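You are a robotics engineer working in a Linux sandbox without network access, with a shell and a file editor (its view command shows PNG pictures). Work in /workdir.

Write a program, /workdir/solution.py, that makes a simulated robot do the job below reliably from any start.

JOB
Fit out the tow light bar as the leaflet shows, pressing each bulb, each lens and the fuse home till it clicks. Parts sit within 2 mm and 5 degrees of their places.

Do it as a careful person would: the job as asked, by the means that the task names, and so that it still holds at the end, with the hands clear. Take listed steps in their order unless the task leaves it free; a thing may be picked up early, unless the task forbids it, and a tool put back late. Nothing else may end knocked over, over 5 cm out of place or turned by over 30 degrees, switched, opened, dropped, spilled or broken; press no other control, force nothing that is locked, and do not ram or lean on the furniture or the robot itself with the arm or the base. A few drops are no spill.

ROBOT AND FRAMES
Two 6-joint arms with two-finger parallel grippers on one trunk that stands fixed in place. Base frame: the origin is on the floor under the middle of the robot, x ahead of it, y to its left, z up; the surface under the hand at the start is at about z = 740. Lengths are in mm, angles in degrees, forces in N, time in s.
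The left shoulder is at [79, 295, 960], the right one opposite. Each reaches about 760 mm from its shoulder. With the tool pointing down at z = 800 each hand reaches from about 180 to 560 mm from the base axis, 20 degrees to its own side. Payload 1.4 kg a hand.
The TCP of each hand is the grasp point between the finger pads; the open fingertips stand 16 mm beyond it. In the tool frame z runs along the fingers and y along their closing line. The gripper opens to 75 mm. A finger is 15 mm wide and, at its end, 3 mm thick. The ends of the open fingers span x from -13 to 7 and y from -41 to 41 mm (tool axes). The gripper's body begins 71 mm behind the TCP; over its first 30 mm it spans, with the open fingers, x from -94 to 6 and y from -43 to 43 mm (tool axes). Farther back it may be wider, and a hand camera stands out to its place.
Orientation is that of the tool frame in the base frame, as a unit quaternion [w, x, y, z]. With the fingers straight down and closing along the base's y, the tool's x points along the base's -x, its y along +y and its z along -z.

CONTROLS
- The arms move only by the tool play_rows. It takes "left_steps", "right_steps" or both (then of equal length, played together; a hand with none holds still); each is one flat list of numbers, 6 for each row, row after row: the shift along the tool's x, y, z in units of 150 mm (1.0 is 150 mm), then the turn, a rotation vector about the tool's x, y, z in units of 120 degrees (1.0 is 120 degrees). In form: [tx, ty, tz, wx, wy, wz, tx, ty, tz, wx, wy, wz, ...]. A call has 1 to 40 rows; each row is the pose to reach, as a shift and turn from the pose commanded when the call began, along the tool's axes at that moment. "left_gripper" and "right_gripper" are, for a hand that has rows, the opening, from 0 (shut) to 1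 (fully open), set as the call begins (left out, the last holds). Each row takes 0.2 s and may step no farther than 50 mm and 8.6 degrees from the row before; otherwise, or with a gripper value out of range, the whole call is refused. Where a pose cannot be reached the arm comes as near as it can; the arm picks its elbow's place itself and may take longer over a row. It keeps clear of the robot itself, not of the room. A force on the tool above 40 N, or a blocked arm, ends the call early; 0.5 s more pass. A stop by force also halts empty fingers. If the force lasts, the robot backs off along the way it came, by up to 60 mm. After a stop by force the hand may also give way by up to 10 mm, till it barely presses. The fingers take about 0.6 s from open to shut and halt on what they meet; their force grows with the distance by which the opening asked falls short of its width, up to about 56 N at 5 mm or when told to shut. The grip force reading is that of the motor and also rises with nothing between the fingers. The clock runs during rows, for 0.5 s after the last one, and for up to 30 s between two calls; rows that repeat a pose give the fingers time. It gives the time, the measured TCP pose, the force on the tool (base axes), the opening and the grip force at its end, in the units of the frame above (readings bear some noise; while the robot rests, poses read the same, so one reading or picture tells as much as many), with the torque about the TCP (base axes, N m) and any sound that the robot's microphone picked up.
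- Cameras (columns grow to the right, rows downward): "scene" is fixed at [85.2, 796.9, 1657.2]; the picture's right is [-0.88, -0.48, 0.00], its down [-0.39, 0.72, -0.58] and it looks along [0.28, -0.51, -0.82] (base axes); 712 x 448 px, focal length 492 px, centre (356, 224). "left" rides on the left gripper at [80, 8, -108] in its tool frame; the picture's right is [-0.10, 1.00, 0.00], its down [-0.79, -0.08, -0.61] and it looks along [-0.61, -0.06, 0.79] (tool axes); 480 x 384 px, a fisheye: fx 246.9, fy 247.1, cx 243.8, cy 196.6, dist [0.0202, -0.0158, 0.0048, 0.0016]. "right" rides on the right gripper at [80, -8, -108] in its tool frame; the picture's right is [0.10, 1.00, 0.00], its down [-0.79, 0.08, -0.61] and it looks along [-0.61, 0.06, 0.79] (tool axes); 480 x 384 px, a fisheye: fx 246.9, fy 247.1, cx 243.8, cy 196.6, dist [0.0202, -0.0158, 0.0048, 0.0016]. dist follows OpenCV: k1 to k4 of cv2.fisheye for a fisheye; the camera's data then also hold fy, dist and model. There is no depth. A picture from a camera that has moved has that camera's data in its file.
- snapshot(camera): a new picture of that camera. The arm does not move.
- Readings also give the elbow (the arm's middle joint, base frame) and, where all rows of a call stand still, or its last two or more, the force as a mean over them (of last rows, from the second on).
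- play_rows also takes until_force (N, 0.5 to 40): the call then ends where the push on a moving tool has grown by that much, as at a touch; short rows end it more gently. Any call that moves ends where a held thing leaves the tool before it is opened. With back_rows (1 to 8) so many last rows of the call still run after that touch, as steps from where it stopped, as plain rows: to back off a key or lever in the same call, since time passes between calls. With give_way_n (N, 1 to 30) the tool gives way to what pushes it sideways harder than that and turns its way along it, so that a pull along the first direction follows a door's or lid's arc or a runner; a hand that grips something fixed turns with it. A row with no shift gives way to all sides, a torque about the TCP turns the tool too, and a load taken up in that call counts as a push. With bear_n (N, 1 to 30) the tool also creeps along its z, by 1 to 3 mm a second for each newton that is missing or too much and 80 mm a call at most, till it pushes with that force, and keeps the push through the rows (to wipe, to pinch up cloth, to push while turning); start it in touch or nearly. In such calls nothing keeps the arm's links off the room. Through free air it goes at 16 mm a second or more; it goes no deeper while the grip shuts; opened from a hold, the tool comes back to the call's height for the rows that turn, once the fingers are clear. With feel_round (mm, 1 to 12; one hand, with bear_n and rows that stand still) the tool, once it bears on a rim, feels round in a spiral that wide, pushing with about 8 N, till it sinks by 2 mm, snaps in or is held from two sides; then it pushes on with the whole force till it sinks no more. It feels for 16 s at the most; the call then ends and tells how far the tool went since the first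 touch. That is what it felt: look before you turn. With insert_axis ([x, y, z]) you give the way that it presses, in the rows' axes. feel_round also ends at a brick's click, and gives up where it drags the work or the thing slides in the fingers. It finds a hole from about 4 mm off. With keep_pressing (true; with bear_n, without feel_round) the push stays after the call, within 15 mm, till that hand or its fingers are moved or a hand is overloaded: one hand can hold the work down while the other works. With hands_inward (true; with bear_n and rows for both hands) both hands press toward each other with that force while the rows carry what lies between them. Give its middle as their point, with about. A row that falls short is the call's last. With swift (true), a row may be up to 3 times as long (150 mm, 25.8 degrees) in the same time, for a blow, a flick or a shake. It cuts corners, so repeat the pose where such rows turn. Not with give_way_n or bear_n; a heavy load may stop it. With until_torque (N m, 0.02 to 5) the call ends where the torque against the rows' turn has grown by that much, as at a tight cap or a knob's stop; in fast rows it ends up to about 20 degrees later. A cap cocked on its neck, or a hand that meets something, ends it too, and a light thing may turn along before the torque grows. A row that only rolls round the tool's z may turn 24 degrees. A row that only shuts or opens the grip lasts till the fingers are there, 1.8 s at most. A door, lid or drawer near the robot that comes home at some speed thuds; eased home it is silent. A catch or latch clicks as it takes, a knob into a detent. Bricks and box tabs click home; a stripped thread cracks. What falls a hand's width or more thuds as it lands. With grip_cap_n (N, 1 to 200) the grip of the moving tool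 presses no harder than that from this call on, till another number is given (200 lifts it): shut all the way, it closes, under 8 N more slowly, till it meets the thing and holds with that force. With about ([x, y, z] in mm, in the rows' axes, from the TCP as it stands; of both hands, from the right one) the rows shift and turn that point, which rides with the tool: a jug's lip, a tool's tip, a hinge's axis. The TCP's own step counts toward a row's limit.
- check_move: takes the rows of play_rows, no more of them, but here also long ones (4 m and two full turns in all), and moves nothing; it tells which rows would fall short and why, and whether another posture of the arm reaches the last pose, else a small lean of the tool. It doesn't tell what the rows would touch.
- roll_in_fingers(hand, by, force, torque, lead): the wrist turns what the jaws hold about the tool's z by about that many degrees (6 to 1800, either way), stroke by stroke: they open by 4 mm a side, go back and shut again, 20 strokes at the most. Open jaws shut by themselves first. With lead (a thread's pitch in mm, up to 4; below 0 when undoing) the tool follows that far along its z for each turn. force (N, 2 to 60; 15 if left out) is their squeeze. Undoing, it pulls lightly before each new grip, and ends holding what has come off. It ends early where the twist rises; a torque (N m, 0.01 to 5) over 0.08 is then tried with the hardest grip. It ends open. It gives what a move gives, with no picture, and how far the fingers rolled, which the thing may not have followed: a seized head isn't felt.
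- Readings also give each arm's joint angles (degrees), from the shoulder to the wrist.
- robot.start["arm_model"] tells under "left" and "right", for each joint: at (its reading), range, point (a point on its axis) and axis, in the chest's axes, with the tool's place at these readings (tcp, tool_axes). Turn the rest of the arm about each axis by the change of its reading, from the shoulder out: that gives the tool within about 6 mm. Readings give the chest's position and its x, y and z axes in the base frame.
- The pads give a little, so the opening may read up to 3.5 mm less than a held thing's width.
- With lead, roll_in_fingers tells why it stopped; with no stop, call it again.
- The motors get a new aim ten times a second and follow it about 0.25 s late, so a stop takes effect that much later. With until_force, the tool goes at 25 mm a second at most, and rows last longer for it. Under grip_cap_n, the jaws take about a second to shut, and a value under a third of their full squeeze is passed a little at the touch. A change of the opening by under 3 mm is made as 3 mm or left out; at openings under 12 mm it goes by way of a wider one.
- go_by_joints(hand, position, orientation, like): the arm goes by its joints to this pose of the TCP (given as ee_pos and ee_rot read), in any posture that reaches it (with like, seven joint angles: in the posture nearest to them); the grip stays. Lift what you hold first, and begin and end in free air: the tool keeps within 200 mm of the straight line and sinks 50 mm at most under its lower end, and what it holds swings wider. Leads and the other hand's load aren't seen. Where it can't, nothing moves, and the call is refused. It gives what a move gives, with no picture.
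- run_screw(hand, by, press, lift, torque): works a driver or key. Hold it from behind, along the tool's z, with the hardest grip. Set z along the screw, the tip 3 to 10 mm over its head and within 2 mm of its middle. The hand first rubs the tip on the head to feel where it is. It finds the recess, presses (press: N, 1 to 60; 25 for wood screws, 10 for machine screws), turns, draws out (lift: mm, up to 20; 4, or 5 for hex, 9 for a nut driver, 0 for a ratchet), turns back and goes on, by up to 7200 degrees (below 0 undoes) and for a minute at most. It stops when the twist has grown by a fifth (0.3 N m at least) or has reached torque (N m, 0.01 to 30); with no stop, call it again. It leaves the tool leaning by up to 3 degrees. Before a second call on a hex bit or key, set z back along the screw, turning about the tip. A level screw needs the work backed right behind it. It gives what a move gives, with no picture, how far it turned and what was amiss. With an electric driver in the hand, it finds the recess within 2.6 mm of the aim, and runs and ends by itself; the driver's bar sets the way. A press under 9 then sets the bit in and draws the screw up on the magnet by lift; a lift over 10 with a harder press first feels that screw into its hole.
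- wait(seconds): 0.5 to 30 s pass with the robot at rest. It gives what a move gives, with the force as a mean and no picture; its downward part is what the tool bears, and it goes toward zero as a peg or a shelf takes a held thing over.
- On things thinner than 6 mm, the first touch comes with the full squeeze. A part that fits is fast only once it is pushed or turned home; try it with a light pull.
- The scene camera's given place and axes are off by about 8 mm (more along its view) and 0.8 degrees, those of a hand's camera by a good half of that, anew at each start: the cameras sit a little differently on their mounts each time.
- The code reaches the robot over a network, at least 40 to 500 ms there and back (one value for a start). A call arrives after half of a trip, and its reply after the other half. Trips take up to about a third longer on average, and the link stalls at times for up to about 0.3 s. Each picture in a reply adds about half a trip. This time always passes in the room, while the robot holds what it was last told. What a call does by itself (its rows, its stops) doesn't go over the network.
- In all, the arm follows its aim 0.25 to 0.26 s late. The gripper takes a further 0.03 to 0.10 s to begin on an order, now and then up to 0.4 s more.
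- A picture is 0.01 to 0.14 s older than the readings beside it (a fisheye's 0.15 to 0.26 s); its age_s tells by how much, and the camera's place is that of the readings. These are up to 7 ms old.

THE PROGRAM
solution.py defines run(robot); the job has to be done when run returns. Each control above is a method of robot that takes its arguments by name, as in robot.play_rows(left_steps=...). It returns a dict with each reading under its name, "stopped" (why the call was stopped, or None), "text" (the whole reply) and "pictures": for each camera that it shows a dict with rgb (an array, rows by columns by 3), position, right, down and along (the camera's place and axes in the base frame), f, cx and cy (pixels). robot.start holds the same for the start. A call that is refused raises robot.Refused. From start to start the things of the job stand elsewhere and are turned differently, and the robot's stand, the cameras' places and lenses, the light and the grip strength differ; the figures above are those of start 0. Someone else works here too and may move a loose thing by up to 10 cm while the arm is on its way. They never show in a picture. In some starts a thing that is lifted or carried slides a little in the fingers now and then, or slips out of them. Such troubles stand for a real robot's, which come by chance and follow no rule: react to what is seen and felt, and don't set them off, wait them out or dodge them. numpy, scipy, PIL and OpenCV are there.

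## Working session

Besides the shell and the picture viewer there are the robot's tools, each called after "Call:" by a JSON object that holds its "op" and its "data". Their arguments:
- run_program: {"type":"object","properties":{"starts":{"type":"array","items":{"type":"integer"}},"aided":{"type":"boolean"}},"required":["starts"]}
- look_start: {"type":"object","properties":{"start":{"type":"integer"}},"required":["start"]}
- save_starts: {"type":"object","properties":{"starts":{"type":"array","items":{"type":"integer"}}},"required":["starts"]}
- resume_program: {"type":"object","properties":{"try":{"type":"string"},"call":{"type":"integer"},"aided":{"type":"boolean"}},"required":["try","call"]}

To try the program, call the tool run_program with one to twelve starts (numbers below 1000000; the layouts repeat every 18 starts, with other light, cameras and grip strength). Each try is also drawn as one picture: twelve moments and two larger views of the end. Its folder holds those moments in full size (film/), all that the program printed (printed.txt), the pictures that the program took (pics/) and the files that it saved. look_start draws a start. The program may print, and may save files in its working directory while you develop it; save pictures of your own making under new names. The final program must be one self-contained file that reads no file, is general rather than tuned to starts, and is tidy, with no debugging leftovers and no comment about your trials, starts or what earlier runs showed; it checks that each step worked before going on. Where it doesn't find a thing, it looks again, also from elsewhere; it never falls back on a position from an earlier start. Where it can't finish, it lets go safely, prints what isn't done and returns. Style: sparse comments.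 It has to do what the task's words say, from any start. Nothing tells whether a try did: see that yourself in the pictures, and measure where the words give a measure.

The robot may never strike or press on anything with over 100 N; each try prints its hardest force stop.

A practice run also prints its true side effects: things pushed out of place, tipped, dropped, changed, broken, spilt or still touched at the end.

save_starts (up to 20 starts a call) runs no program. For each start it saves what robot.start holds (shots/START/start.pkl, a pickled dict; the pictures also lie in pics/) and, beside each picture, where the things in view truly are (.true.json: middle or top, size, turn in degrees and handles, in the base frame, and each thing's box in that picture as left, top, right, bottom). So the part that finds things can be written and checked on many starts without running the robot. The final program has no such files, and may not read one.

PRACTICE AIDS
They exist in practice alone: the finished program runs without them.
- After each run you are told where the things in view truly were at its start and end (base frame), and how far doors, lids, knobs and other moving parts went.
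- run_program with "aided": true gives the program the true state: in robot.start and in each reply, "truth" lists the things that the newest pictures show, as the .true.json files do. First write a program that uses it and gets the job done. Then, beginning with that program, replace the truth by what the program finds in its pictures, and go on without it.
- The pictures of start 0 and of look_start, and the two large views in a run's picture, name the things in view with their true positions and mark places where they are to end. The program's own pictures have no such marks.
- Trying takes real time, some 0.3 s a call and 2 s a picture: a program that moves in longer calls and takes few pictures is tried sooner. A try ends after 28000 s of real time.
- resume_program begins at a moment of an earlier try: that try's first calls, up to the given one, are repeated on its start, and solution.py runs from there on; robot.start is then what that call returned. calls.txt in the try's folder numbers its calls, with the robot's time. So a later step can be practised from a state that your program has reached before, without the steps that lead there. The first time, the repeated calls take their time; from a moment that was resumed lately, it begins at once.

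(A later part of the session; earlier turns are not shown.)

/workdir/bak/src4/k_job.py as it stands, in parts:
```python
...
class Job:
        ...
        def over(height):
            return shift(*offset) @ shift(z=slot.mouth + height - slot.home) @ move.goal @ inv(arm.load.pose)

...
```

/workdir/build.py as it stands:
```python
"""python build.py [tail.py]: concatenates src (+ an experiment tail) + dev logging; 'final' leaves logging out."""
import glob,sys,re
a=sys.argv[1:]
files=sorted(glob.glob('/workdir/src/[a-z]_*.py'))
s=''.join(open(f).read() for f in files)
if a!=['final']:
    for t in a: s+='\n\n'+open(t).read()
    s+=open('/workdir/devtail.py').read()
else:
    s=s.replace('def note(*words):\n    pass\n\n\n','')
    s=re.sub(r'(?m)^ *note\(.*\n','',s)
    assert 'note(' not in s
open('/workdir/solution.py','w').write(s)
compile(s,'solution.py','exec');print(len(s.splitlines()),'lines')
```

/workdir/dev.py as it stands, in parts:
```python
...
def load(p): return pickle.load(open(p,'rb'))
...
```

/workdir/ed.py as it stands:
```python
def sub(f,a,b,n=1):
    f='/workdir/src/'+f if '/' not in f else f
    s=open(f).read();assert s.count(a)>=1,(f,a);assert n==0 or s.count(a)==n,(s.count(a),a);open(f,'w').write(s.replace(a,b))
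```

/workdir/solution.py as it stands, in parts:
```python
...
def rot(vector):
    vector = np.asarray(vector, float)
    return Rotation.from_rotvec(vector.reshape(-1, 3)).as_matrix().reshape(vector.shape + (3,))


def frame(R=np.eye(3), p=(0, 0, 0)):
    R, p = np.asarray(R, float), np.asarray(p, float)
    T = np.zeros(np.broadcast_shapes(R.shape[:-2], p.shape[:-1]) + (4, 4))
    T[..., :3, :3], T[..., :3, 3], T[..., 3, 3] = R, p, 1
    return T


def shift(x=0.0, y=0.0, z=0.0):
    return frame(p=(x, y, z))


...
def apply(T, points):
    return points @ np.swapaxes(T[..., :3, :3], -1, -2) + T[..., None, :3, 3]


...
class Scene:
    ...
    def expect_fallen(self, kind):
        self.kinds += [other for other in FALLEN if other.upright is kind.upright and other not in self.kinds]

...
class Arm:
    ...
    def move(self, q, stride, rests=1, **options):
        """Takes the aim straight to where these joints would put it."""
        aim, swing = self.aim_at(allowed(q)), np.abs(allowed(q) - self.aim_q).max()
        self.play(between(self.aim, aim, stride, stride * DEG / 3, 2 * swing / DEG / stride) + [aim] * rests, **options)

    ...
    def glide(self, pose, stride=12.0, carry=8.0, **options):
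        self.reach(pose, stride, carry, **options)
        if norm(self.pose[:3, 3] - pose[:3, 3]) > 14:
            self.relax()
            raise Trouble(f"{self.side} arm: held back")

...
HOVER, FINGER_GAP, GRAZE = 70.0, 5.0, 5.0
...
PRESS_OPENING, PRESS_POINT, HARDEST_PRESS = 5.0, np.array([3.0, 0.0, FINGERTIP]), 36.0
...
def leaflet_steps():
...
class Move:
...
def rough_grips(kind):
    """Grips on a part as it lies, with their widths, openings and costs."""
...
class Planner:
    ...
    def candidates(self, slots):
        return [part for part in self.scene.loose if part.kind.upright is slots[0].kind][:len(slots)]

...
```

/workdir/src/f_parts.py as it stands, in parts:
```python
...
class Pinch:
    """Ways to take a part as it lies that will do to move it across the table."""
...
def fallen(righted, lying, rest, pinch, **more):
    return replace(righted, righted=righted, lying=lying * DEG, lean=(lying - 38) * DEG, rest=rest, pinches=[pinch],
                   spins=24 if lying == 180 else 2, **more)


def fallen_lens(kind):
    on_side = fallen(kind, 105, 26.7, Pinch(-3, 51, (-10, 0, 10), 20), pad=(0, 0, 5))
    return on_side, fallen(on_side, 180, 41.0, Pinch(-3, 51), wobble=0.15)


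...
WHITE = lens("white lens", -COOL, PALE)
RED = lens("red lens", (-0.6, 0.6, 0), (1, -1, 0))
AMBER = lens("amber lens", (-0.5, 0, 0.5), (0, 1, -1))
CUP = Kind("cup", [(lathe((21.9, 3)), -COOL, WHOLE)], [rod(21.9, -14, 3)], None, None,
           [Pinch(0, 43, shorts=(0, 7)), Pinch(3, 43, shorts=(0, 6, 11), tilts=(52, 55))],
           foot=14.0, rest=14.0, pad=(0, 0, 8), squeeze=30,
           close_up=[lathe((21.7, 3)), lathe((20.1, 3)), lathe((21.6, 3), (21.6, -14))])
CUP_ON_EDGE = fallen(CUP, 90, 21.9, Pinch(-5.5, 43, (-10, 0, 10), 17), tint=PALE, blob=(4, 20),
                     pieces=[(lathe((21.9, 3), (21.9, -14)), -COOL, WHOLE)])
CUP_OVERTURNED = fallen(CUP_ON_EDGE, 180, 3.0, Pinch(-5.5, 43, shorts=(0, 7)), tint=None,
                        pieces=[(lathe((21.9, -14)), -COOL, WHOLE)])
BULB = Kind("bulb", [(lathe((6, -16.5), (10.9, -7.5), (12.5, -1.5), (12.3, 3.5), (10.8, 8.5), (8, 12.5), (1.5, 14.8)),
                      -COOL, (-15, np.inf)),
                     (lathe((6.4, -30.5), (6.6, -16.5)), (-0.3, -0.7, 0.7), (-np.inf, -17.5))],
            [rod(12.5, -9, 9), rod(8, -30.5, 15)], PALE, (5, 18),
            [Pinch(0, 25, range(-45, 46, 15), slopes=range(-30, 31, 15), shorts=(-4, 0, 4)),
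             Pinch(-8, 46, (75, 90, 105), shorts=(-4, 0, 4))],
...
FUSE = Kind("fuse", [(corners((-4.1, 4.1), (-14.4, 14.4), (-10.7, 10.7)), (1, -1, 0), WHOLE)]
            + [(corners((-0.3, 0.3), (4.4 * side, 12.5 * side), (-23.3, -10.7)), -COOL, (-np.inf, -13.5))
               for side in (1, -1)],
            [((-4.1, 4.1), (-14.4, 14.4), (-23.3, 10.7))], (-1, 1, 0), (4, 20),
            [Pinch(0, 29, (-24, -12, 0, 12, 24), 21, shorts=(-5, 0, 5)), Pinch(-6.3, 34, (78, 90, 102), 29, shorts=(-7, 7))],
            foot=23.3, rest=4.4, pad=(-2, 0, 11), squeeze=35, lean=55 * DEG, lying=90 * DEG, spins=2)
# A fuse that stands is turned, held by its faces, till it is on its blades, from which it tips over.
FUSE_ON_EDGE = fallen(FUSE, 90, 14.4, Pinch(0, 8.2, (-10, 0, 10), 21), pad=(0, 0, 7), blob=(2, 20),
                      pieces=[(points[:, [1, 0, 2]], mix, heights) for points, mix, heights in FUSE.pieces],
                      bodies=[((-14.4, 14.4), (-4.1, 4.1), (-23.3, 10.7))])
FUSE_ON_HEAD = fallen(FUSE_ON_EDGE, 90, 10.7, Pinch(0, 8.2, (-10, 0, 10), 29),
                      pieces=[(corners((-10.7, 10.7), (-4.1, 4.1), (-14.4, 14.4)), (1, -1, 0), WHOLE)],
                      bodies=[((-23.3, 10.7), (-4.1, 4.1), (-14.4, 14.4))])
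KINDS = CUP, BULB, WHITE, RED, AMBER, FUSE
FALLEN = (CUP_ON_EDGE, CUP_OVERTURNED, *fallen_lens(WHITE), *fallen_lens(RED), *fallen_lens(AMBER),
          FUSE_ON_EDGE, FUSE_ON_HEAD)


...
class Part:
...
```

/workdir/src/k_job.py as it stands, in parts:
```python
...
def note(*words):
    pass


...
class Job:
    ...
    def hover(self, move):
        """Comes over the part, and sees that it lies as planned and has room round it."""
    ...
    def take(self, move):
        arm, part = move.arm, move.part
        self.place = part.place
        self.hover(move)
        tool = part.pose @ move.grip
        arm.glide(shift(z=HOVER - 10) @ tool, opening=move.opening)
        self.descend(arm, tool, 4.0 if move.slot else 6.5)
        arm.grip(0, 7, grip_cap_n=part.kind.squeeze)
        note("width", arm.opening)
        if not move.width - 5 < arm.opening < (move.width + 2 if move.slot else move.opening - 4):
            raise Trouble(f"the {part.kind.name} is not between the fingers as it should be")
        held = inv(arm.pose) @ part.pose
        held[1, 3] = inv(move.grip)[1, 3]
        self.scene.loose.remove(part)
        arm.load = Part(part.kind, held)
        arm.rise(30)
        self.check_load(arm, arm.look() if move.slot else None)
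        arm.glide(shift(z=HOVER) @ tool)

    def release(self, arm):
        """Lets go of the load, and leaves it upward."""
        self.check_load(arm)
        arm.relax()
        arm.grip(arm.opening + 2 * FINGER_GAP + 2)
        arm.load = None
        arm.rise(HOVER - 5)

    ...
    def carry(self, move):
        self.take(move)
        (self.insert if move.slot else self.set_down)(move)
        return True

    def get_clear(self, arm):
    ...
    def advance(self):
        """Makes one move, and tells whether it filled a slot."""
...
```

```bash
cd /workdir && cat src/j_plan.py; cat x10.py; for s in 11 12 3 10; do echo == $s; grep -E "MOVE|TROUBLE|STOOD|Setback" runs/028_start$s/log.txt | cut -c1-200; done
```

```text
# ---------------------------------------------------------------- planning

HOVER, FINGER_GAP, GRAZE = 70.0, 5.0, 5.0
RISES = 0, 10, 25, 45, HOVER    # heights at which the way down is checked
PRESS_OPENING, PRESS_POINT, HARDEST_PRESS = 5.0, np.array([3.0, 0.0, FINGERTIP]), 36.0
HOLD_OPENING, HOLD_SQUEEZE = 60.0, 52.0


@dataclass(eq=False)
class Slot:
    """A place on the bar, with the heights of a part's foot where it enters and where it is home."""

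    kind: Kind
    place: np.ndarray
    mouth: float
    home: float
    name: str
    touch: float = 4.0      # the push that tells it from a miss
    drop: float = 3.0       # from how far above its home the part is let go
    drag: float = 0.0       # the force which shows that its contacts have taken the part

    @property
    def pose(self):
        return shift(*self.place[:2], self.home + self.kind.foot)

    def holds(self, foot):
        return norm((foot - self.place)[:2]) < 8 and foot[2] < self.mouth - 5


def leaflet_steps():
    def at_sockets(kind, numbers, mouth, home, **more):
        return [Slot(kind, SOCKETS[n], mouth, home, f"{kind.name} {n + 1}", **more) for n in numbers]

    lenses = [at_sockets(kind, numbers, 56.0, 40.0, touch=2.5)
              for kind, numbers in ((WHITE, [2]), (RED, [1, 3]), (AMBER, [0, 4]))]
    return [at_sockets(CUP, range(5), SOCKET_TOP, BAR_TOP, touch=2.0, drop=7.0),
            at_sockets(BULB, range(5), SOCKET_TOP, 42.3), *lenses,
            [Slot(FUSE, HOLDER, HOLDER[2], 41.0, "fuse", drag=2.4)]]


@dataclass
class Move:
    cost: float
    arm: Arm = None
    part: Part = None
    grip: np.ndarray = None     # the tool in the part's frame
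    width: float = 0.0
    opening: float = 0.0
    goal: np.ndarray = None
    slot: Slot = None

    def tool_at(self, height):
        """The pose of the tool that has the foot of its load at this height over the slot."""
        return shift(z=height - self.slot.home) @ self.goal @ inv(self.arm.load.pose)


LEANS = np.arange(-60, 57, 4) * DEG     # from a kind's best


def true_grips(kind):
    """Grips square to the part's axis, by lean and by turn round that axis."""
    leaning = frame(tool_axes(0.0, kind.lean + LEANS), kind.pinches[0].along * UP) @ shift(*-np.array(kind.pad))
    return spin(np.linspace(0, 2 * np.pi, kind.spins, endpoint=False)) @ leaning[:, None]


def rough_grips(kind):
    """Grips on a part as it lies, with their widths, openings and costs."""
    rest, rows = kind.resting(0, 0), []
    for pinch in kind.pinches:
        for heading, flip, slope, short in itertools.product(pinch.headings, (0, 180), pinch.slopes, pinch.shorts):
            skew = (heading - np.median(pinch.headings)) * DEG * kind.sideways
            place = shift(*(rest @ (0, 0, pinch.along, 1))[:3]) @ spin((heading + flip) * DEG) @ shift(x=-short)
            opening = pinch.width + pinch.breadth * abs(np.sin(skew)) + 2 * FINGER_GAP
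            fingers = FINGER_POINTS[:, :3] + np.outer(FINGER_POINTS[:, 3], (0, opening / 2, 0))
            cost = 2 * (pinch is not kind.pinches[0]) + (skew / 0.5) ** 2 + (short / 5) ** 2 + 10 * max(short - 8, 0)
            for tilt in pinch.tilts:
                tool = place @ frame(rot([slope * DEG, 0, 0]) @ tool_axes(0.0, tilt * DEG)) @ shift(*-np.array(kind.pad))
                lift = np.clip(2 - apply(tool, fingers)[:, 2].min(), 0, 4)
                rows.append((inv(rest) @ shift(z=lift) @ tool, pinch.width, opening, cost))
    return [np.array(column) for column in zip(*rows)]


def strain(arm, tools, openings, solids):
    """How awkward it is to bring the open hand straight down to each of these poses; grazing is a last resort."""
    cost = np.full(tools.shape[:-2], np.inf)
    able = (tools[..., 2, 2] < -0.2) & (np.abs(tools[..., 2, 1]) < 0.6)
    able[able] = joint_room(joints_for(inv(arm.model.placed()) @ tools[able])) > -5 * DEG
    if not able.any():
        return cost
    tools, balls = tools[able], arm.balls(np.broadcast_to(openings, able.shape)[able])
    q = arm.model.joints(np.array([tools, shift(z=HOVER) @ tools]))
    limit = joint_room(q).min(axis=0) / DEG
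    heights = (apply(tools, balls[..., :3])[..., 2] - balls[..., 3]).min(axis=-1)
    gap = np.where((heights > -1) & (limit > 0), 4 + 1.5 * heights, -np.inf)
    for read in arm.aim_at(q):
        to_robot = room(read, balls, robot_body(np.eye(4))) - 8
        gap = np.where(to_robot > -1, np.minimum(gap, to_robot), -np.inf)
    for rise in RISES:
        clear = gap > -GRAZE
        gap[clear] = np.minimum(gap[clear], room(shift(z=rise) @ tools[clear], balls[clear], solids))
    awkward = (((9 - gap).clip(0) / 2.5) ** 2 + ((14 - limit).clip(0) / 5) ** 2 + (q[0, :, 4] / (30 * DEG)) ** 2
               + (q[0, :, 5] / (90 * DEG)) ** 2 + (tools[:, 2, 1] / 0.3) ** 2
               + ((q[..., 2].max(axis=0) / DEG + 35).clip(0) / 6) ** 2
               + 5 * ((-gap).clip(0) + (2 - limit).clip(0) + (0.5 - heights).clip(0)))
    cost[able] = np.where(gap > -GRAZE, awkward, np.inf)
    return cost


class Planner:
    """Chooses the next move: a part to its slot, or to a spot from which that can be done."""

    DETOUR = 8.0

    def __init__(self, arms, scene, random):
        self.arms, self.scene, self.random = arms, scene, random
        self.rough = {kind: rough_grips(kind) for kind in KINDS + FALLEN}
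        self.mishaps = []

    def strains(self, part, grips, openings, more=()):
        """The cost of each grip on a part, for each arm; after mishaps the choice is left partly to chance."""
        solids = [solid for solid in [*self.scene.obstacles(but=part), *more] if solid.distance(part.place) < 280]
        costs = np.array([strain(arm, part.pose @ grips, openings, solids) for arm in self.arms])
        return costs + sum(map(part.overlaps, self.mishaps)) * (2 + 4 * self.random.random(costs.shape))

    def spots(self, kind):
        """Free places on the table, near to where both arms reach, each in twelve turns."""
        points = table_grid(20.0, 15.0).reshape(-1, 3)
        points = points[(points[:, 0] > TABLE_X[0] + 70) & (np.abs(points[:, 1]) < 520)]
        gap = np.min([solid.distance(points) for solid in self.scene.obstacles()], axis=0)
        middle = apply(self.scene.robot_base, np.array([[330, 0, TABLE_Z]]))
        worth = np.minimum(gap, 90) - 0.12 * norm(points - middle, axis=1) - 999 * (gap < kind.width / 2 + 25)
        spots = []
        for _ in range(7):
            best = points[np.argmax(worth)]
            worth[norm(points - best, axis=1) < 90] = -np.inf
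            spots.append(shift(*best[:2]) @ spin(np.arange(0, 360, 30) * DEG))
        return np.vstack(spots)

    def goals(self, kind, slots):
        """Where a part goes next, and the cost of each grip there: its slots or, if it has fallen, spots to right it on."""
        poses = self.spots(kind) @ kind.righting() if kind.righted else [shift(z=slot.drop) @ slot.pose for slot in slots]
        grips = true_grips(kind)
        return poses, np.array([self.strains(Part(kind, pose), grips, kind.width + 2 * FINGER_GAP) for pose in poses])

    def forwarding(self, part, slots, poses, puts):
        """The best move of a part to one of its goals."""
        kind, grips = part.kind, true_grips(part.kind)
        opening = kind.width + 2 * FINGER_GAP
        takes = self.strains(part, grips, opening)
        costs = takes.min(axis=-1) + puts.min(axis=-1) + (LEANS / (20 * DEG if kind.lying else 30 * DEG)) ** 2
        n, arm, lean = best = np.unravel_index(np.argmin(costs), costs.shape)
        take, put = grips[lean, takes[arm, lean].argmin()], grips[lean, puts[best].argmin()]
        slot, pose = (None, poses[n]) if kind.righted else (slots[n], slots[n].pose)
        return Move(costs[best], self.arms[arm], part, take, kind.width, opening, pose @ put @ inv(take), slot)

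    def shifting(self, parts, slots, goals):
        """The best move of one of the parts to a spot from which it can go on."""
        kind, moves = parts[0].kind, [Move(np.inf)]
        spots, same = self.spots(kind) @ kind.resting(0, 0), 1 if kind.sideways else 12
        onward = np.repeat([self.forwarding(Part(kind, spot), slots, *goals).cost for spot in spots[::same]], same)
        grips, widths, openings, roughness = self.rough[kind]
        for part in parts:
            solids = self.scene.obstacles(but=part)
            for arm, take in zip(self.arms, self.strains(part, grips, openings) + roughness):
                for n in np.argsort(take)[:min(8, np.isfinite(take).sum())]:
                    costs = take[n] + 0.5 * strain(arm, spots @ grips[n], openings[n], solids) + onward.clip(0, 60)
                    moves.append(Move(costs.min() + self.DETOUR, arm, part, grips[n], widths[n], openings[n],
                                      spots[costs.argmin()]))
        return min(moves, key=lambda move: move.cost)

    def laying(self, arm):
        """A move that puts what the arm holds back on the table."""
        kind, grip = arm.load.kind, inv(arm.load.pose)
        turns = spin(np.linspace(0, 2 * np.pi, kind.spins if kind.sideways else 1, endpoint=False))
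        goals = ((self.spots(kind) @ kind.resting(0, 0))[:, None] @ turns).reshape(-1, 4, 4)
        opening = arm.opening + 2 * FINGER_GAP
        goals = np.vstack([shift(z=rise) @ goals for rise in (0, 4, 10, 20, 30)])
        costs = strain(arm, goals @ grip, opening, self.scene.obstacles()) + 9 * (goals[:, 2, 3] - kind.rest)
        if not np.isfinite(costs.min()):
            raise Trouble(f"no place to put the {kind.name} down")
        return Move(costs.min(), arm, None, grip, arm.opening, opening, goals[costs.argmin()])

    def pressing(self, part, last, opening, depth, headings):
        """The arm and the pose with which the fingers best push on a part: with no load on the wrist."""
        top, best = part.place + (part.kind.top - depth) * UP, (np.inf, None, None)
        axes = tool_axes(np.array(headings)[:, None] * DEG, np.arange(4, 50, 4) * DEG).reshape(-1, 3, 3)
        tools = frame(axes, top) @ shift(*-PRESS_POINT)
        for arm, costs in zip(self.arms, self.strains(part, inv(part.pose) @ tools, opening)):
            for n in np.flatnonzero(np.isfinite(costs)):
                q = arm.model.joints(tools[n])
                give = HARDEST_PRESS * arm.give(q, top)
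                cost = costs[n] + 2 * (arm is not last) + (norm(give[3:]) / (8 * DEG)) ** 2 + 99 * (joint_room(q - give) < 0)
                best = min(best, (cost, arm, tools[n]), key=lambda choice: choice[0])
        if best[1] is None:
            raise Trouble(f"no way to press on the {part.kind.name}")
        note("pressing", best[0], best[1].side, best[1].model.joints(best[2]) / DEG)
        return best[1:]

    def candidates(self, slots):
        return [part for part in self.scene.loose if part.kind.upright is slots[0].kind][:len(slots)]

    def rescuing(self, steps):
        """A move that fetches a part from where the fitted parts would fence it in."""
        fence = []
        for slots in steps:
            fence += [solid for slot in slots for solid in Part(slot.kind, slot.pose).solids()]
            for part in self.candidates(slots):
                if abs(part.place[0]) < 170 and not part.on_bar:
                    grips, _, openings, roughness = self.rough[part.kind]
                    now, later = ((self.strains(part, grips, openings, more) + roughness).min() for more in ((), fence))
                    if later > now + 4:
                        return self.shifting([part], slots, self.goals(part.kind, slots))
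        return Move(np.inf)

    def next_move(self, steps):
        slots = steps[0]
        parts = [part for part in self.scene.loose if part.on_bar] or self.candidates(slots)
        if not parts:
            return Move(np.inf)
        rescue = Move(np.inf) if parts[0].on_bar else self.rescuing(steps)
        if rescue.part:
            return rescue
        kind = min((part.kind for part in parts), key=lambda kind: kind.lying)
        parts, goals = [part for part in parts if part.kind is kind], self.goals(kind, slots)
        moves = [self.forwarding(part, slots, *goals) for part in parts]
        if min(move.cost for move in moves) > self.DETOUR + 3:
            moves.append(self.shifting(parts, slots, goals))
        return min([Move(np.inf)] + moves, key=lambda move: move.cost)
# experiment: the fuse is first stood on its head
_begin = Job.begin
def begin(self):
    _begin(self)
    self.steps = [self.steps[-1]]
    self.scene.fitted += [Part(s.kind, s.pose) for s in leaflet_steps()[4]]
    self.planner.rescuing = lambda steps: Move(np.inf)
    flip = frame(rot([np.pi, 0, 0]))
    kind = fallen(FUSE, 90, 4.4, Pinch(0, 29, (-24, -12, 0, 12, 24), 21), pieces=[(apply(flip, p), m, (-h[1], -h[0])) for p, m, h in FUSE.pieces],
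                  bodies=[((-4.1, 4.1), (-14.4, 14.4), (-10.7, 23.3))])
    self.planner.rough[kind] = rough_grips(kind)
    part = self.planner.candidates(self.steps[0])[0]
    part.kind, part.pose = kind, part.pose @ flip
    self.scene.kinds.remove(FUSE)
    for _ in range(3):
        if part.kind is kind and any(p.kind is kind for p in self.scene.loose):
            self.advance()
    self.scene.kinds.append(FUSE)
    note("STOOD")
    return True
Job.begin = begin
== 11
75 MOVE fuse [-162.8 14.8 5.1] right 14.14 [-235.0 280.0 4.4] 4.00
99 MOVE fuse [-235.2 281.0 4.6] left 4.61 [-155.0 240.0 12.3] 54.00
125 STOOD
125 MOVE fuse [-155.0 240.0 4.4] left 22.52 [-275.0 260.0 4.4] 4.00
127 TROUBLE the fuse is no longer there
138 MOVE fuse [-156.4 243.0 10.5] left 11.50 [-235.0 360.0 10.7] 12.00
160 MOVE fuse [-234.4 360.2 10.8] left 0.82 [-175.0 80.0 16.3] 54.00
181 MOVE fuse [-175.1 82.8 14.2] left 8.93 [-215.0 400.0 14.4] 12.00
205 MOVE fuse [-214.8 401.1 14.5] left 0.79 [-115.0 440.0 25.2] 54.00
224 MOVE fuse [-86.2 438.8 10.8] left 11.12 [-235.0 280.0 10.7] 4.00
226 TROUBLE the fuse is no longer there
237 MOVE fuse [-118.1 437.3 10.9] left 9.56 [-235.0 400.0 10.7] 4.00
258 MOVE fuse [-234.9 403.6 10.7] left 1.05 [-135.0 240.0 16.3] 54.00
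286 MOVE fuse [-138.2 241.6 10.7] left 12.72 [-215.0 380.0 10.7] 4.00
288 TROUBLE the fuse is no longer there
299 MOVE fuse [-152.4 251.0 10.7] left 14.97 [-155.0 440.0 10.7] 4.00
327 MOVE fuse [-155.0 440.0 10.7] left 0.90 [-175.0 80.0 16.3] 54.00
357 MOVE fuse [-175.0 80.0 14.4] left 10.26 [-215.0 400.0 14.4] 28.00
359 TROUBLE the fuse is no longer there
== 12
69 MOVE fuse [-89.8 -352.5 4.5] right 13.34 [-215.0 60.0 12.3] 50.00
98 STOOD
98 TROUBLE no fuse is in sight and in reach
142 MOVE fuse [-216.9 57.6 10.7] left 10.08 [-135.0 260.0 10.7] 4.00
166 MOVE fuse [-136.3 260.6 10.8] left 2.52 [-155.0 -280.0 16.3] 54.00
188 MOVE fuse [-154.8 -278.3 14.3] right 9.18 [-255.0 -320.0 14.4] 4.00
216 MOVE fuse [-255.0 -320.0 14.4] right 0.88 [-215.0 60.0 25.2] 50.00
237 TROUBLE no fuse is in sight and in reach
280 MOVE fuse [-219.1 54.2 11.2] left 10.09 [-135.0 260.0 10.7] 4.00
310 MOVE fuse [-131.6 262.1 10.8] left 2.28 [-155.0 -280.0 16.3] 54.00
312 TROUBLE the fuse is no longer there
324 MOVE fuse [-139.3 256.8 10.8] left 24.84 [-215.0 60.0 10.7] 12.00
339 TROUBLE left arm: held back
354 MOVE fuse [-158.1 271.1 4.6] left 20.49 [-215.0 60.0 4.4] 4.00
375 MOVE fuse [-216.6 60.6 4.5] right 11.38 [-255.0 -320.0 4.4] 4.00
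404 TROUBLE no fuse is in sight and in reach
== 3
70 MOVE fuse [-152.8 -226.0 4.7] right 14.89 [-195.0 -360.0 4.4] 4.00
91 MOVE fuse [-196.4 -359.3 4.5] right 6.32 [-255.0 320.0 12.3] 54.00
118 STOOD
118 TROUBLE no fuse is in sight and in reach
161 MOVE fuse [-257.1 320.5 10.7] left 12.43 [-195.0 200.0 10.7] 20.00
182 MOVE fuse [-195.1 198.6 10.5] left 3.91 [-215.0 -260.0 16.3] 50.00
205 MOVE fuse [-216.0 -259.5 14.0] right 0.85 [-195.0 200.0 25.2] 50.00
230 MOVE fuse [-185.2 222.4 10.8] right 9.97 [-215.0 -260.0 10.7] 28.00
232 TROUBLE the fuse is no longer there
245 MOVE fuse [-199.1 205.5 11.0] right 9.15 [-195.0 -360.0 10.7] 20.00
275 MOVE fuse [-173.0 -341.3 4.1] right 11.58 [-255.0 -260.0 4.4] 4.00
297 MOVE fuse [-255.1 -259.5 4.8] right 2.59 fuse 67.00
== 10
68 MOVE fuse [-208.0 -193.0 4.2] left 30.30 [-275.0 180.0 4.4] 4.00
103 MOVE fuse [-275.0 180.0 4.4] left 12.65 [-235.0 -200.0 12.3] 50.00
134 STOOD
134 TROUBLE no fuse is in sight and in reach
176 MOVE fuse [-235.5 -199.5 10.6] right 10.64 [-135.0 -480.0 10.7] 12.00
197 MOVE fuse [-135.0 -480.0 10.7] right 2.31 [125.0 -160.0 16.3] 54.00
227 MOVE fuse [126.0 -160.5 14.3] right 12.24 [-275.0 180.0 14.4] 52.00
257 MOVE fuse [-275.6 181.6 14.9] left 11.16 [-235.0 -200.0 14.4] 4.00
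285 MOVE fuse [-235.0 -200.0 14.4] right 2.39 [125.0 -160.0 25.2] 54.00
308 TROUBLE no fuse is in sight and in reach
352 MOVE fuse [142.8 -173.8 4.3] right 21.35 [-275.0 180.0 4.4] 52.00
366 TROUBLE right arm: stopped in row 6 (right hand): the held thing left the tool; the commanded pose is now the measured one
368 TROUBLE lost the fuse
381 MOVE fuse [-274.1 184.3 4.5] left 4.29 fuse 55.00
```

```bash
cd /workdir && cat tr.py; cat devtail.py; sed -n 1,400p runs/028_start11/log.txt | grep -nE "^(20[0-9]|21[0-9]|22[0-9]|23[0-9]|24[0-9]|25[0-9]) " | cut -c1-220 | head -80
```

```text
"""python tr.py RUN a b: per-call trace with the truth of the held/nearest part"""
from dev import *
np.set_printoptions(precision=1)
NAME={'reflector':'cup','push-in':'bulb','amber':'amber lens','red':'red lens','white':'white lens','green':'fuse'}
CZ={'cup':-5.5,'bulb':-7.7,'fuse':-6.3}
def barframe(ST):
    b=ST[max(ST)]['base'];p=-b[:3,3];return shift(-(510 if p[0]<535 else 560),-(round((p[1]-35)/50)*50+35),-741)
def truths(r,B): return [(NAME[t['name'].split()[0]],apply(B,np.array([t['centre']]))[0],t['tilt'],t['yaw']) for t in r.get('truth',[]) if t['name'].split()[0] in NAME]
def f(v): return '['+' '.join(f'{x:.1f}' for x in v)+']'
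if __name__=='__main__':
  run=sys.argv[1];S,L=load(f'runs/{run}/calls.pkl');ST=load(f'runs/{run}/states.pkl');B=barframe(ST)
  notes={}
  for l in open(f'runs/{run}/log.txt'):
    if l.strip(): notes.setdefault(int(l.split()[0]),[]).append(l.split(None,1)[1].strip())
  for a,b in zip(sys.argv[2::2],sys.argv[3::2]):
   for k in range(int(a)-1,int(b)):
    n,kw,r=L[k];extra=' | '.join(x[:60] for x in notes.get(k+1,[]) if x.split()[0] not in('step','touch'))
    if n!='play_rows': print(k+1,n,extra);continue
    side='left' if 'left_steps' in kw else 'right';s=ST.get(k+1,ST[k])[side];ld=s['load'] or ST[k][side]['load'];T=truths(r,B)
    c=(s['pose']@ld[1]@[0,0,CZ.get(ld[0],12.5),1])[:3] if ld else s['pose'][:3,3]
    T=[t for t in T if not ld or t[0]==ld[0]];t=min(T,key=lambda t:norm(t[1]-c)) if T else None
    o=np.array([0,0,0]) if abs(c[0])>25 else np.array([0,-245 if c[1]<-215 else round(c[1]/85)*85,0])
    tilt=f(untwist(s['pose']@ld[1])[3:5]/DEG) if ld and (s['pose']@ld[1])[2,2]>.7 else ''
    print(k+1,side[0],f(c-o),tilt,'true',*((t[0][:3] if not ld else '',f(t[1]-o).replace('.0',''),t[2]) if t else ()),'F',f(r[side+'_ft_force']),'w',r[side+'_grip_width'],'SNAP'*('heard' in r['text']),(r['stopped'] or '')[15:50],extra[:40] if not extra.startswith('press') else '')
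    if k+1==int(b): print()


import pickle, traceback
np.set_printoptions(linewidth=200, suppress=True, precision=1)
class Logged:
    def __init__(s, robot):
        s.robot, s.start, s.Refused, s.log = robot, robot.start, robot.Refused, []
    def __getattr__(s, name):
        def call(**kw):
            if JOBS:
                job = JOBS[0]
                STATES[len(s.log)] = dict(loose=[(p.kind.name, p.pose.copy()) for p in job.scene.loose], base=job.scene.robot_base, rack=job.scene.rack, leaflet=job.scene.leaflet,
                    **{a.side: dict(pose=a.pose, aim=a.aim.copy(), q=a.q, fix=a.fix.copy(), mount=a.model.mount(), base=a.model.base, values=a.model.values.copy(), guess=a.model.guess.copy(), load=a.load and (a.load.kind.name, a.load.pose.copy())) for a in job.arms})
            try:
                r = getattr(s.robot, name)(**kw)
            except s.Refused as e:
                s.log.append((name, kw, {'refused': str(e)}))
                raise
            s.log.append((name, kw, r))
            return r
        return call
def fmt(w):
    if isinstance(w, (float, np.floating)): return f'{w:.2f}'
    if isinstance(w, (np.ndarray, list)): return '[' + ' '.join(f'{x:.1f}' for x in np.ravel(w)) + ']'
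    return str(w)
LINES = []
def note(*words):
    LINES.append(f'{len(ROBOT.log)} ' + ' '.join(map(fmt, words)))
JOBS, STATES = [], {}
_init = Job.__init__
def init(self, robot):
    _init(self, robot); JOBS.append(self)
Job.__init__ = init
_run = run
NOTES = {}
def run(robot):
    global ROBOT
    robot = ROBOT = Logged(robot)
    try:
        _run(robot)
    except Exception:
        print(traceback.format_exc()[-1500:])
    finally:
        pickle.dump((robot.start, robot.log), open('calls.pkl', 'wb'))
        open('log.txt', 'w').write('\n'.join(LINES) + '\n')
        pickle.dump(NOTES, open('notes.pkl', 'wb'))
        pickle.dump(STATES, open('states.pkl', 'wb'))
def report(trouble):
    note("TROUBLE", trouble)
77:205 bar 33 0.72 [0.7 0.5 -0.0]
78:205 MOVE fuse [-214.8 401.1 14.5] left 0.79 [-115.0 440.0 25.2] 54.00
79:207 bar 31 0.67 [1.1 0.7 -0.0]
80:207 hover 1.92 36.06
81:207 take [-0.6 -0.2 0.1] 1.92 36.06
82:210 at [0.2 0.1 0.2]
83:211 width 8.10
84:216 bar 40 0.32 [-0.3 -0.4 0.1]
85:224 bar 45 0.35 [0.9 0.1 0.5]
86:224 MOVE fuse [-86.2 438.8 10.8] left 11.12 [-235.0 280.0 10.7] 4.00
87:226 bar 35 0.70 [-0.6 0.3 -0.9]
88:226 hover -1.63 0.00
89:226 TROUBLE the fuse is no longer there
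90:231 bar 0 0.00 [0.0 0.0 0.0]
91:233 bar 15 0.62 [-0.5 0.6 -1.0]
92:235 bar 4 1.00 [-0.6 0.0 -0.4]
93:237 bar 34 0.89 [0.7 1.3 -0.9]
94:237 MOVE fuse [-118.1 437.3 10.9] left 9.56 [-235.0 400.0 10.7] 4.00
95:239 bar 88 0.69 [-1.3 -0.9 -0.3]
96:239 hover 1.75 33.68
97:239 take [5.5 2.5 -0.1] 1.75 33.68
98:243 at [-0.6 0.1 -0.8]
99:244 width 8.10
100:249 bar 39 0.64 [0.5 -0.9 2.1]
101:258 bar 37 0.62 [1.0 -0.6 1.8]
102:258 MOVE fuse [-234.9 403.6 10.7] left 1.05 [-135.0 240.0 16.3] 54.00
```

```bash
cd /workdir && python tr.py 028_start11 200 262 | cut -c1-240 | head -90
```

```text
200 l [-220.4 397.1 14.6]  true  [-219 397 14] 90 F [0.1 -0.7 0.0] w 8.1   
201 l [-220.4 397.1 14.6]  true  [-219 397 14] 90 F [0.8 -1.2 0.2] w 20.2   
202 l [-216.3 399.7 41.3]  true fus [-219 397 14] 90 F [-0.3 -0.1 -0.1] w 20.2   
203 l [-216.3 399.7 86.2]  true fus [-219 397 14] 90 F [-0.2 -0.2 -0.5] w 20.2   
204 l [-215.2 399.6 87.7]  true fus [-219 397 14] 90 F [-0.4 -1.0 -0.1] w 75.0   
205 snapshot bar 33 0.72 [0.7 0.5 -0.0] | MOVE fuse [-214.8 401.1 14.5] left 0.79 [-115.0 440.0 25.2] 
206 l [-210.4 402.6 90.4]  true fus [-219 397 14] 90 F [-0.5 0.8 0.3] w 75.0   
207 snapshot bar 31 0.67 [1.1 0.7 -0.0] | hover 1.92 36.06 | take [-0.6 -0.2 0.1] 1.92 36.06
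208 l [-212.9 403.2 79.9]  true fus [-219 397 14] 90 F [1.2 0.0 -0.6] w 51.0   
209 l [-211.5 403.0 50.3]  true fus [-219 397 14] 90 F [-0.2 -0.1 -0.4] w 18.0   
210 l [-211.8 403.0 20.7]  true fus [-219 397 14] 90 F [-0.1 0.9 0.0] w 18.0   at [0.2 0.1 0.2]
211 l [-220.9 398.0 14.6]  true  [-221 397 14] 90 F [0.2 0.2 0.9] w 8.1   width 8.10
212 l [-221.3 397.4 33.6]  true  [-221 397 33] 90 F [0.8 0.4 -0.3] w 8.1   
213 l [-221.3 398.4 44.8]  true  [-221 397 44] 90 F [-0.5 0.2 -1.3] w 8.1   
214 l [-219.8 397.6 84.6]  true  [-219 397 84] 90 F [-0.2 0.0 -0.6] w 8.1   
215 l [-114.9 439.6 87.9] [-0.0 2.2] true  [-116 440 86] 3 F [-0.2 -0.7 -0.3] w 8.1   
216 snapshot bar 40 0.32 [-0.3 -0.4 0.1]
217 l [-115.1 440.6 32.3] [-0.0 2.1] true  [-117 440 30] 3 F [0.0 -0.9 0.9] w 8.1   
218 l [-115.7 440.0 18.9] [-0.0 2.2] true  [-118 440 17] 3 F [-0.1 0.4 0.5] w 8.1   
219 l [-116.0 439.8 18.5] [-0.0 2.3] true  [-118 440 17] 4 F [-0.8 0.1 0.5] w 8.1   
220 l [-115.7 439.8 18.3] [-0.0 2.5] true  [-119 439 16] 0 F [-0.1 0.0 -0.4] w 20.0   
221 l [-121.2 439.7 49.1]  true fus [-119 439 16] 0 F [0.8 -0.1 0.1] w 20.0   
222 l [-122.4 440.5 92.7]  true fus [-119 439 16] 0 F [1.0 -0.7 -0.5] w 20.0   
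223 l [-122.9 439.7 92.9]  true fus [-119 439 16] 0 F [-0.5 0.4 -1.1] w 75.0   
224 snapshot bar 45 0.35 [0.9 0.1 0.5] | MOVE fuse [-86.2 438.8 10.8] left 11.12 [-235.0 280.0 10.7] 
225 l [-85.4 438.6 88.4]  true fus [-119 439 16] 0 F [0.2 0.4 -0.3] w 75.0   
226 snapshot bar 35 0.70 [-0.6 0.3 -0.9] | hover -1.63 0.00 | TROUBLE the fuse is no longer there
227 l [-85.3 438.4 88.5]  true fus [-119 439 16] 0 F [0.1 -0.4 -0.3] w 75.0   
228 l [-86.2 438.4 115.1]  true fus [-119 439 16] 0 F [-0.5 0.5 -0.5] w 75.0   
229 r [-327.8 -418.0 226.9]  true amb [-253 -313 27] 0 F [0.4 0.4 0.3] w 75.0   
230 l [-134.2 404.4 152.8]  true fus [-119 439 16] 0 F [0.0 -0.1 0.4] w 75.0   
231 snapshot bar 0 0.00 [0.0 0.0 0.0]
232 l [-13.5 22.4 161.3]  true amb [2 -60 27] 0 F [-0.6 0.0 -0.1] w 75.0   
233 snapshot bar 15 0.62 [-0.5 0.6 -1.0]
234 l [-96.2 462.5 223.3]  true fus [-119 439 16] 0 F [0.6 0.3 -0.2] w 75.0   
235 snapshot bar 4 1.00 [-0.6 0.0 -0.4]
236 l [-177.8 460.6 183.4]  true fus [-119 439 16] 0 F [1.5 0.7 -0.6] w 75.0   
237 snapshot bar 34 0.89 [0.7 1.3 -0.9] | MOVE fuse [-118.1 437.3 10.9] left 9.56 [-235.0 400.0 10.7] 
238 l [-118.7 437.4 88.8]  true fus [-119 439 16] 0 F [-0.4 0.9 -0.3] w 75.0   
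239 snapshot bar 88 0.69 [-1.3 -0.9 -0.3] | hover 1.75 33.68 | take [5.5 2.5 -0.1] 1.75 33.68
240 l [-110.9 438.5 77.6]  true fus [-119 439 16] 0 F [-0.7 -0.2 0.3] w 39.4   
241 l [-111.8 440.0 46.5]  true fus [-119 439 16] 0 F [0.4 -0.6 -0.1] w 18.3   
242 l [-111.3 440.2 18.8]  true fus [-119 439 16] 0 F [-0.3 -0.5 -1.0] w 18.3   
243 l [-112.7 440.0 16.9]  true fus [-119 439 16] 0 F [0.4 -0.5 0.4] w 18.3   at [-0.6 0.1 -0.8]
244 l [-106.4 440.7 10.7]  true  [-118 438 16] 0 F [-0.4 0.4 0.8] w 8.1   width 8.10
245 l [-108.1 440.7 29.4]  true  [-119 438 35] 1 F [0.1 -0.3 -0.9] w 8.1   
246 l [-105.5 440.2 41.4]  true  [-117 438 47] 0 F [-0.8 -0.6 0.0] w 8.1   
247 l [-106.2 439.4 80.9]  true  [-117 438 87] 0 F [-0.5 0.4 0.0] w 8.1   
248 l [-238.0 394.2 79.9]  true  [-232 405 86] 0 F [0.0 -0.1 -0.3] w 8.1   
249 snapshot bar 39 0.64 [0.5 -0.9 2.1]
250 l [-238.4 394.1 23.9]  true  [-233 405 31] 1 F [0.2 0.7 0.1] w 8.1   
251 l [-237.2 393.4 11.0]  true  [-231 404 18] 1 F [0.3 -0.1 0.2] w 8.1   
252 l [-238.4 394.9 9.9]  true  [-233 406 17] 1 F [0.2 0.2 -0.9] w 8.1   
253 l [-238.5 394.4 9.9]  true  [-233 405 17] 1 F [0.3 0.7 0.3] w 8.1   
254 l [-238.5 394.4 9.9]  true  [-233 406 16] 1 F [0.5 0.2 0.0] w 20.0   
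255 l [-235.9 400.7 35.8]  true fus [-232 406 16] 1 F [-0.3 -0.5 -0.6] w 20.0   
256 l [-234.7 400.1 80.5]  true fus [-232 406 16] 1 F [-0.4 -0.2 -0.4] w 20.0   
257 l [-233.8 399.8 81.9]  true fus [-232 406 16] 1 F [0.3 -0.1 -0.6] w 74.6   
258 snapshot bar 37 0.62 [1.0 -0.6 1.8] | MOVE fuse [-234.9 403.6 10.7] left 1.05 [-135.0 240.0 16.3] 
259 l [-267.4 408.0 79.1]  true fus [-232 406 16] 1 F [0.1 -0.8 -0.5] w 74.6   
260 l [-232.0 406.7 87.0]  true fus [-232 406 16] 1 F [-1.0 -0.3 0.1] w 74.6   
261 snapshot bar 17 0.59 [2.1 1.0 0.6] | hover 1.10 0.00
262 l [-194.6 326.0 107.7]  true cup [-119 326 7] 0 F [-0.2 0.2 0.0] w 74.6   
```

```bash
cd /workdir && cat src/h_arm.py; python tr.py 028_start12 392 408 | cut -c1-200; python - <<'E'
from dev import *
ST=load('runs/028_start12/states.pkl')
for k in (400,402,403,404,405,440,max(ST)):
    if k in ST: print(k,[(n,p[:3,3].round(1)) for n,p in ST[k]['loose'] if n=='fuse'])
E
tail -5 runs/028_start12/log.txt; cat runs/028_start12/printed.txt
```

```text
# ------------------------------------------------------------------ motion

class Trouble(Exception):
    """A step did not go as planned."""


def between(a, b, stride=46.0, turn=8.2 * DEG, least=0):
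    """Poses on the straight way from a to b, without a."""
    gap = untwist(inv(a) @ b)
    n = int(max(norm(gap[:3]) / stride, norm(gap[3:]) / turn, least)) + 1
    return list(a @ twist(np.outer(np.arange(1, n + 1) / n, gap)))


def allowed(q):
    return np.clip(q, JOINT_LOW, JOINT_HIGH)


class Arm:
    ROW_UNITS = np.repeat([150, 120 * DEG], 3)

    def __init__(self, robot, side):
        self.robot, self.side = robot, side
        self.outward = 1 if side == "left" else -1
        self.model = ArmModel(robot.start, side)
        self.reading = robot.start
        self.aim = read_pose(robot.start, side)
        self.adrift = False     # after a stop, the aim is only roughly known till the hand is in free air
        self.fix = np.eye(4)
        self.load = None        # the part in the fingers, posed in the tool's frame
        self.clicks = 0

    @property
    def q(self):
        return joints_for(inv(self.model.base) @ read_pose(self.reading, self.side))

    @property
    def aim_q(self):
        return joints_for(inv(self.model.base) @ self.aim)

    @property
    def pose(self):
        return self.fix @ self.model.tool(self.q)

    @property
    def opening(self):
        return self.reading[self.side + "_grip_width"]

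    @property
    def force(self):
        return np.array(self.reading[self.side + "_ft_force"])

    @property
    def foot(self):
        return (self.pose @ self.load.pose @ (0, 0, -self.load.kind.foot, 1))[:3]

    def balls(self, opening):
        balls = hand_balls(opening, self.model.mount())
        if self.load is None:
            return balls
        points = apply(self.load.pose, self.load.kind.hull[::5])
        points = np.broadcast_to(np.c_[points, np.zeros(len(points))], balls.shape[:-2] + (len(points), 4))
        return np.concatenate([balls, points], axis=-2)

    def aim_at(self, q):
        return self.model.base @ chain(q)[0]

    def joints(self, pose):
        return self.model.joints(inv(self.fix) @ pose)

    def call(self, name, **arguments):
        try:
            reply = getattr(self.robot, name)(**arguments)
        except self.robot.Refused as refusal:
            raise Trouble(f"{self.side} arm: {refusal}")
        self.clicks += bool(re.search("heard.*(snap|click)", reply["text"]))
        return reply

    def play(self, aims, opening=None, **options):
        """Plays poses, given in the robot's own frame, as rows."""
        if opening is not None:
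            options[self.side + "_gripper"] = float(np.clip(opening / FULL_OPENING, 0, 1))
        aims = [step for a, b in zip([self.aim] + aims, aims) for step in between(a, b)]
        for first in range(0, len(aims), 20):
            batch = np.array(aims[first:first + 20])
            rows = untwist(inv(self.aim) @ batch) / self.ROW_UNITS
            self.reading = self.call("play_rows", **{self.side + "_steps": rows.ravel().tolist()}, **options)
            self.aim = batch[-1]
            short = re.search(".*out of reach.*", self.reading["text"])
            if self.reading["stopped"] or short:
                self.aim, self.adrift = read_pose(self.reading, self.side), True
                raise Trouble(f"{self.side} arm: {self.reading['stopped'] or short[0]}")

    def move(self, q, stride, rests=1, **options):
        """Takes the aim straight to where these joints would put it."""
        aim, swing = self.aim_at(allowed(q)), np.abs(allowed(q) - self.aim_q).max()
        self.play(between(self.aim, aim, stride, stride * DEG / 3, 2 * swing / DEG / stride) + [aim] * rests, **options)

    def reach(self, pose, stride, carry=np.inf, **options):
        """Moves straight by what the tool lacks of the pose, so that its lag is made up for, as far as carry."""
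        lag = norm((self.aim - read_pose(self.reading, self.side))[:3, 3])
        self.move(self.joints(pose) + (self.aim_q - self.q) * min(1, carry / (lag + 1e-6)), stride, **options)

    def glide(self, pose, stride=12.0, carry=8.0, **options):
        self.reach(pose, stride, carry, **options)
        if norm(self.pose[:3, 3] - pose[:3, 3]) > 14:
            self.relax()
            raise Trouble(f"{self.side} arm: held back")

    def rise(self, height):
        """Straight up, at first only so far that nothing is torn if the hand is caught."""
        start = self.pose
        self.glide(shift(z=22) @ start, 6.0, 0.0)
        self.glide(shift(z=height) @ start)

    def relax(self):
        self.move(self.q, 12.0)

    def settle(self, pose, within, tries=4):
        for _ in range(tries):
            gap = untwist(inv(self.pose) @ pose)
            there = norm((pose - self.pose)[:3, 3] * (1, 1, 0.5)) < within and norm(gap[3:]) < 0.8 * DEG
            if there or self.force[2] > 7:
                break
            self.glide(self.pose @ twist(0.8 * gap))

    def give(self, q, point):
        """How far the soft joints give for each newton of an upward push at a point."""
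        return self.model.jacobian(q, point)[2] / JOINT_STIFFNESS

    def press(self, pose, point, force, stride=6.0):
        """Aims past a pose by as much as it takes to push straight down at a point with this force."""
        q = self.joints(pose)
        self.move(q - force * self.give(q, point), stride, rests=2)

    def follow(self, waypoints, **options):
        """Goes through joint readings, evenly in the joints."""
        if self.adrift:
            self.aim, self.adrift = read_pose(self.reading, self.side), False
        self.fix = np.eye(4)
        aims, q = [], self.aim_q
        for goal in allowed(waypoints):
            fine = self.aim_at(np.linspace(q, goal, 200))
            steps = untwist(inv(fine[:-1]) @ fine[1:])
            lengths = np.maximum(norm(steps[:, :3], axis=1) / 35, norm(steps[:, 3:], axis=1) / (7 * DEG))
            rows = np.r_[0, np.cumsum(lengths.clip(np.abs(goal - q).max() / 199 / (8 * DEG)))]
            aims += list(fine[np.searchsorted(rows, np.linspace(0, rows[-1], int(rows[-1]) + 2)[1:] - 1e-9)])
            q = goal
        self.play(aims + aims[-1:] * 2, **options)

    def grip(self, opening, rows=4, **options):
        self.play([self.aim] * rows, opening, **options)

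    def snapshot(self):
        return self.call("snapshot", camera=self.side)["pictures"][self.side]

    def look(self):
        view = View(self.snapshot(), self.pose @ self.model.mount())
        view.arm, view.q = self, self.q
        cover_hand(view, self.pose, self.opening)
        return view
392 r [-222.8 55.2 22.4]  true  [-222 55 21] 90 F [-1.6 -2.1 0.6] w 28.5   
393 r [-220.8 56.6 34.1]  true  [-221 56 33] 90 F [0.0 0.8 -0.9] w 28.5   
394 r [-219.8 61.8 79.2]  true  [-221 57 75] 90 F [-0.2 0.1 0.0] w 28.5   
395 r [-258.7 -324.6 73.1]  true  [-260 -327 69] 90 F [0.0 1.7 0.3] w 28.5   
396 snapshot bar 0 0.00 [0.0 0.0 0.0]
397 r [-262.0 -324.3 19.1]  true  [-263 -327 16] 90 F [0.5 -1.2 0.7] w 28.5   
398 r [-259.9 -323.0 6.4]  true  [-261 -326 4] 90 F [-0.7 0.2 6.2] w 28.5   
399 r [-259.8 -323.8 6.6]  true  [-261 -326 4] 90 F [0.5 0.5 1.3] w 28.5   
400 r [-259.5 -323.5 6.6]  true  [-261 -326 3] 90 F [0.2 -0.1 0.4] w 40.3   
401 r [-257.0 -323.2 34.3]  true fus [-261 -326 3] 90 F [-0.2 0.9 -0.4] w 40.3   
402 r [-257.3 -323.4 80.9]  true fus [-261 -326 3] 90 F [-1.3 -0.1 -0.2] w 40.3   
403 r [-256.1 -323.2 82.4]  true fus [-261 -326 3] 90 F [0.6 -0.3 0.7] w 74.9   
404 snapshot bar 0 0.00 [0.0 0.0 0.0] | TROUBLE no fuse is in sight and in reach
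405 r [-342.2 -630.5 230.2]  true whi [-165 -488 27] 0 F [-0.8 0.8 -0.1] w 74.9   
406 l [-128.9 211.0 236.0]  true bul [-221 208 10] 79 F [-1.0 -0.7 0.5] w 74.9   
407 l [-128.6 210.2 236.3]  true bul [-221 208 10] 79 F [0.3 -0.1 0.8] w 74.9   
408 snapshot bar 198 0.70 [0.1 -0.5 -0.0]
400 []
402 [('fuse', array([-255. , -320. ,    4.4]))]
403 [('fuse', array([-255. , -320. ,    4.4]))]
404 []
405 []
440 []
447 [('fuse', array([-258.4, -322.4,    4.5]))]
438 bar 76 0.69 [-0.0 -0.1 -0.2]
440 bar 104 0.54 [-1.1 0.3 0.5]
442 bar 30 0.48 [-0.5 -0.8 -0.9]
444 bar 150 0.63 [-0.2 0.3 -0.1]
446 bar 182 0.64 [1.3 -1.2 0.2]
Stopped: no fuse could be fitted
Not fitted: fuse
```

```bash
cd /workdir && cp -r src bak/src9 && python - <<'E'
from ed import sub
sub('f_parts.py','''# A fuse that stands is turned, held by its faces, till it is on its blades, from which it tips over.
''','')
sub('f_parts.py','''KINDS = CUP, BULB, WHITE, RED, AMBER, FUSE
FALLEN = (CUP_ON_EDGE, CUP_OVERTURNED, *fallen_lens(WHITE), *fallen_lens(RED), *fallen_lens(AMBER),
          FUSE_ON_EDGE, FUSE_ON_HEAD)
''','''KINDS = CUP, BULB, WHITE, RED, AMBER, FUSE
STANDING = FUSE_ON_EDGE, FUSE_ON_HEAD
FALLEN = (CUP_ON_EDGE, CUP_OVERTURNED, *fallen_lens(WHITE), *fallen_lens(RED), *fallen_lens(AMBER), *STANDING)
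''')
sub('k_job.py','''        arm, part = move.arm, move.part
        self.place = part.place
        self.hover(move)
        tool = part.pose @ move.grip
''','''        arm, part = move.arm, move.part
        tool = part.pose @ move.grip
''')
sub('k_job.py','''    def release(self, arm):
''','''    def lay_flat(self, move):
        """Tips a fuse that stands over, with the shut fingers against its face."""
        tool = shift(z=9) @ move.part.pose @ move.grip
        for rise, aside in (HOVER - 20, -18), (0, -18), (0, 10), (HOVER - 10, 10):
            move.arm.glide(shift(z=rise) @ tool @ shift(y=aside), 6.0, opening=PRESS_OPENING)
        self.scene.loose.remove(move.part)

    def release(self, arm):
''')
sub('k_job.py','''        self.take(move)
        (self.insert if move.slot else self.set_down)(move)
        return True
''','''        """Tells whether the part has gone to its goal."""
        self.place = move.part.place
        self.hover(move)
        if move.part.kind in STANDING:
            self.lay_flat(move)
            return False
        self.take(move)
        (self.insert if move.slot else self.set_down)(move)
        return True
''')
E
cat > x10.py <<'E'
# experiment: the fuse is first stood on its head (odd starts: on its edge)
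_begin = Job.begin
def begin(self):
    global STANDING
    _begin(self)
    self.steps = [self.steps[-1]]
    self.scene.fitted += [Part(s.kind, s.pose) for s in leaflet_steps()[4]]
    self.planner.rescuing = lambda steps: Move(np.inf)
    flip = frame(rot([np.pi, 0, 0]))
    kind = fallen(FUSE, 90, 4.4, Pinch(0, 29, (-24, -12, 0, 12, 24), 21), pieces=[(apply(flip, p), m, (-h[1], -h[0])) for p, m, h in FUSE.pieces],
                  bodies=[((-4.1, 4.1), (-14.4, 14.4), (-10.7, 23.3))])
    self.planner.rough[kind] = rough_grips(kind)
    part = self.planner.candidates(self.steps[0])[0]
    part.kind, part.pose = kind, part.pose @ flip
    self.scene.kinds.remove(FUSE)
    for _ in range(3):
        if part.kind is kind and any(p.kind is kind for p in self.scene.loose):
            self.advance()
    self.scene.kinds.append(FUSE)
    if int(self.arms[0].robot.start["pictures"]["scene"]["rgb"].sum()) % 2:
        keep, STANDING = STANDING, ()
        self.scene.expect_fallen(FUSE)
        for _ in range(5):
            if not any(p.kind is FUSE_ON_EDGE for p in self.planner.candidates(self.steps[0])):
                self.advance()
        STANDING = keep
        note("EDGE")
    note("STOOD")
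    return True
Job.begin = begin
E
python build.py x10.py && grep -n "def lay_flat" solution.py
```

```text
1950 lines
1605:    def lay_flat(self, move):
```

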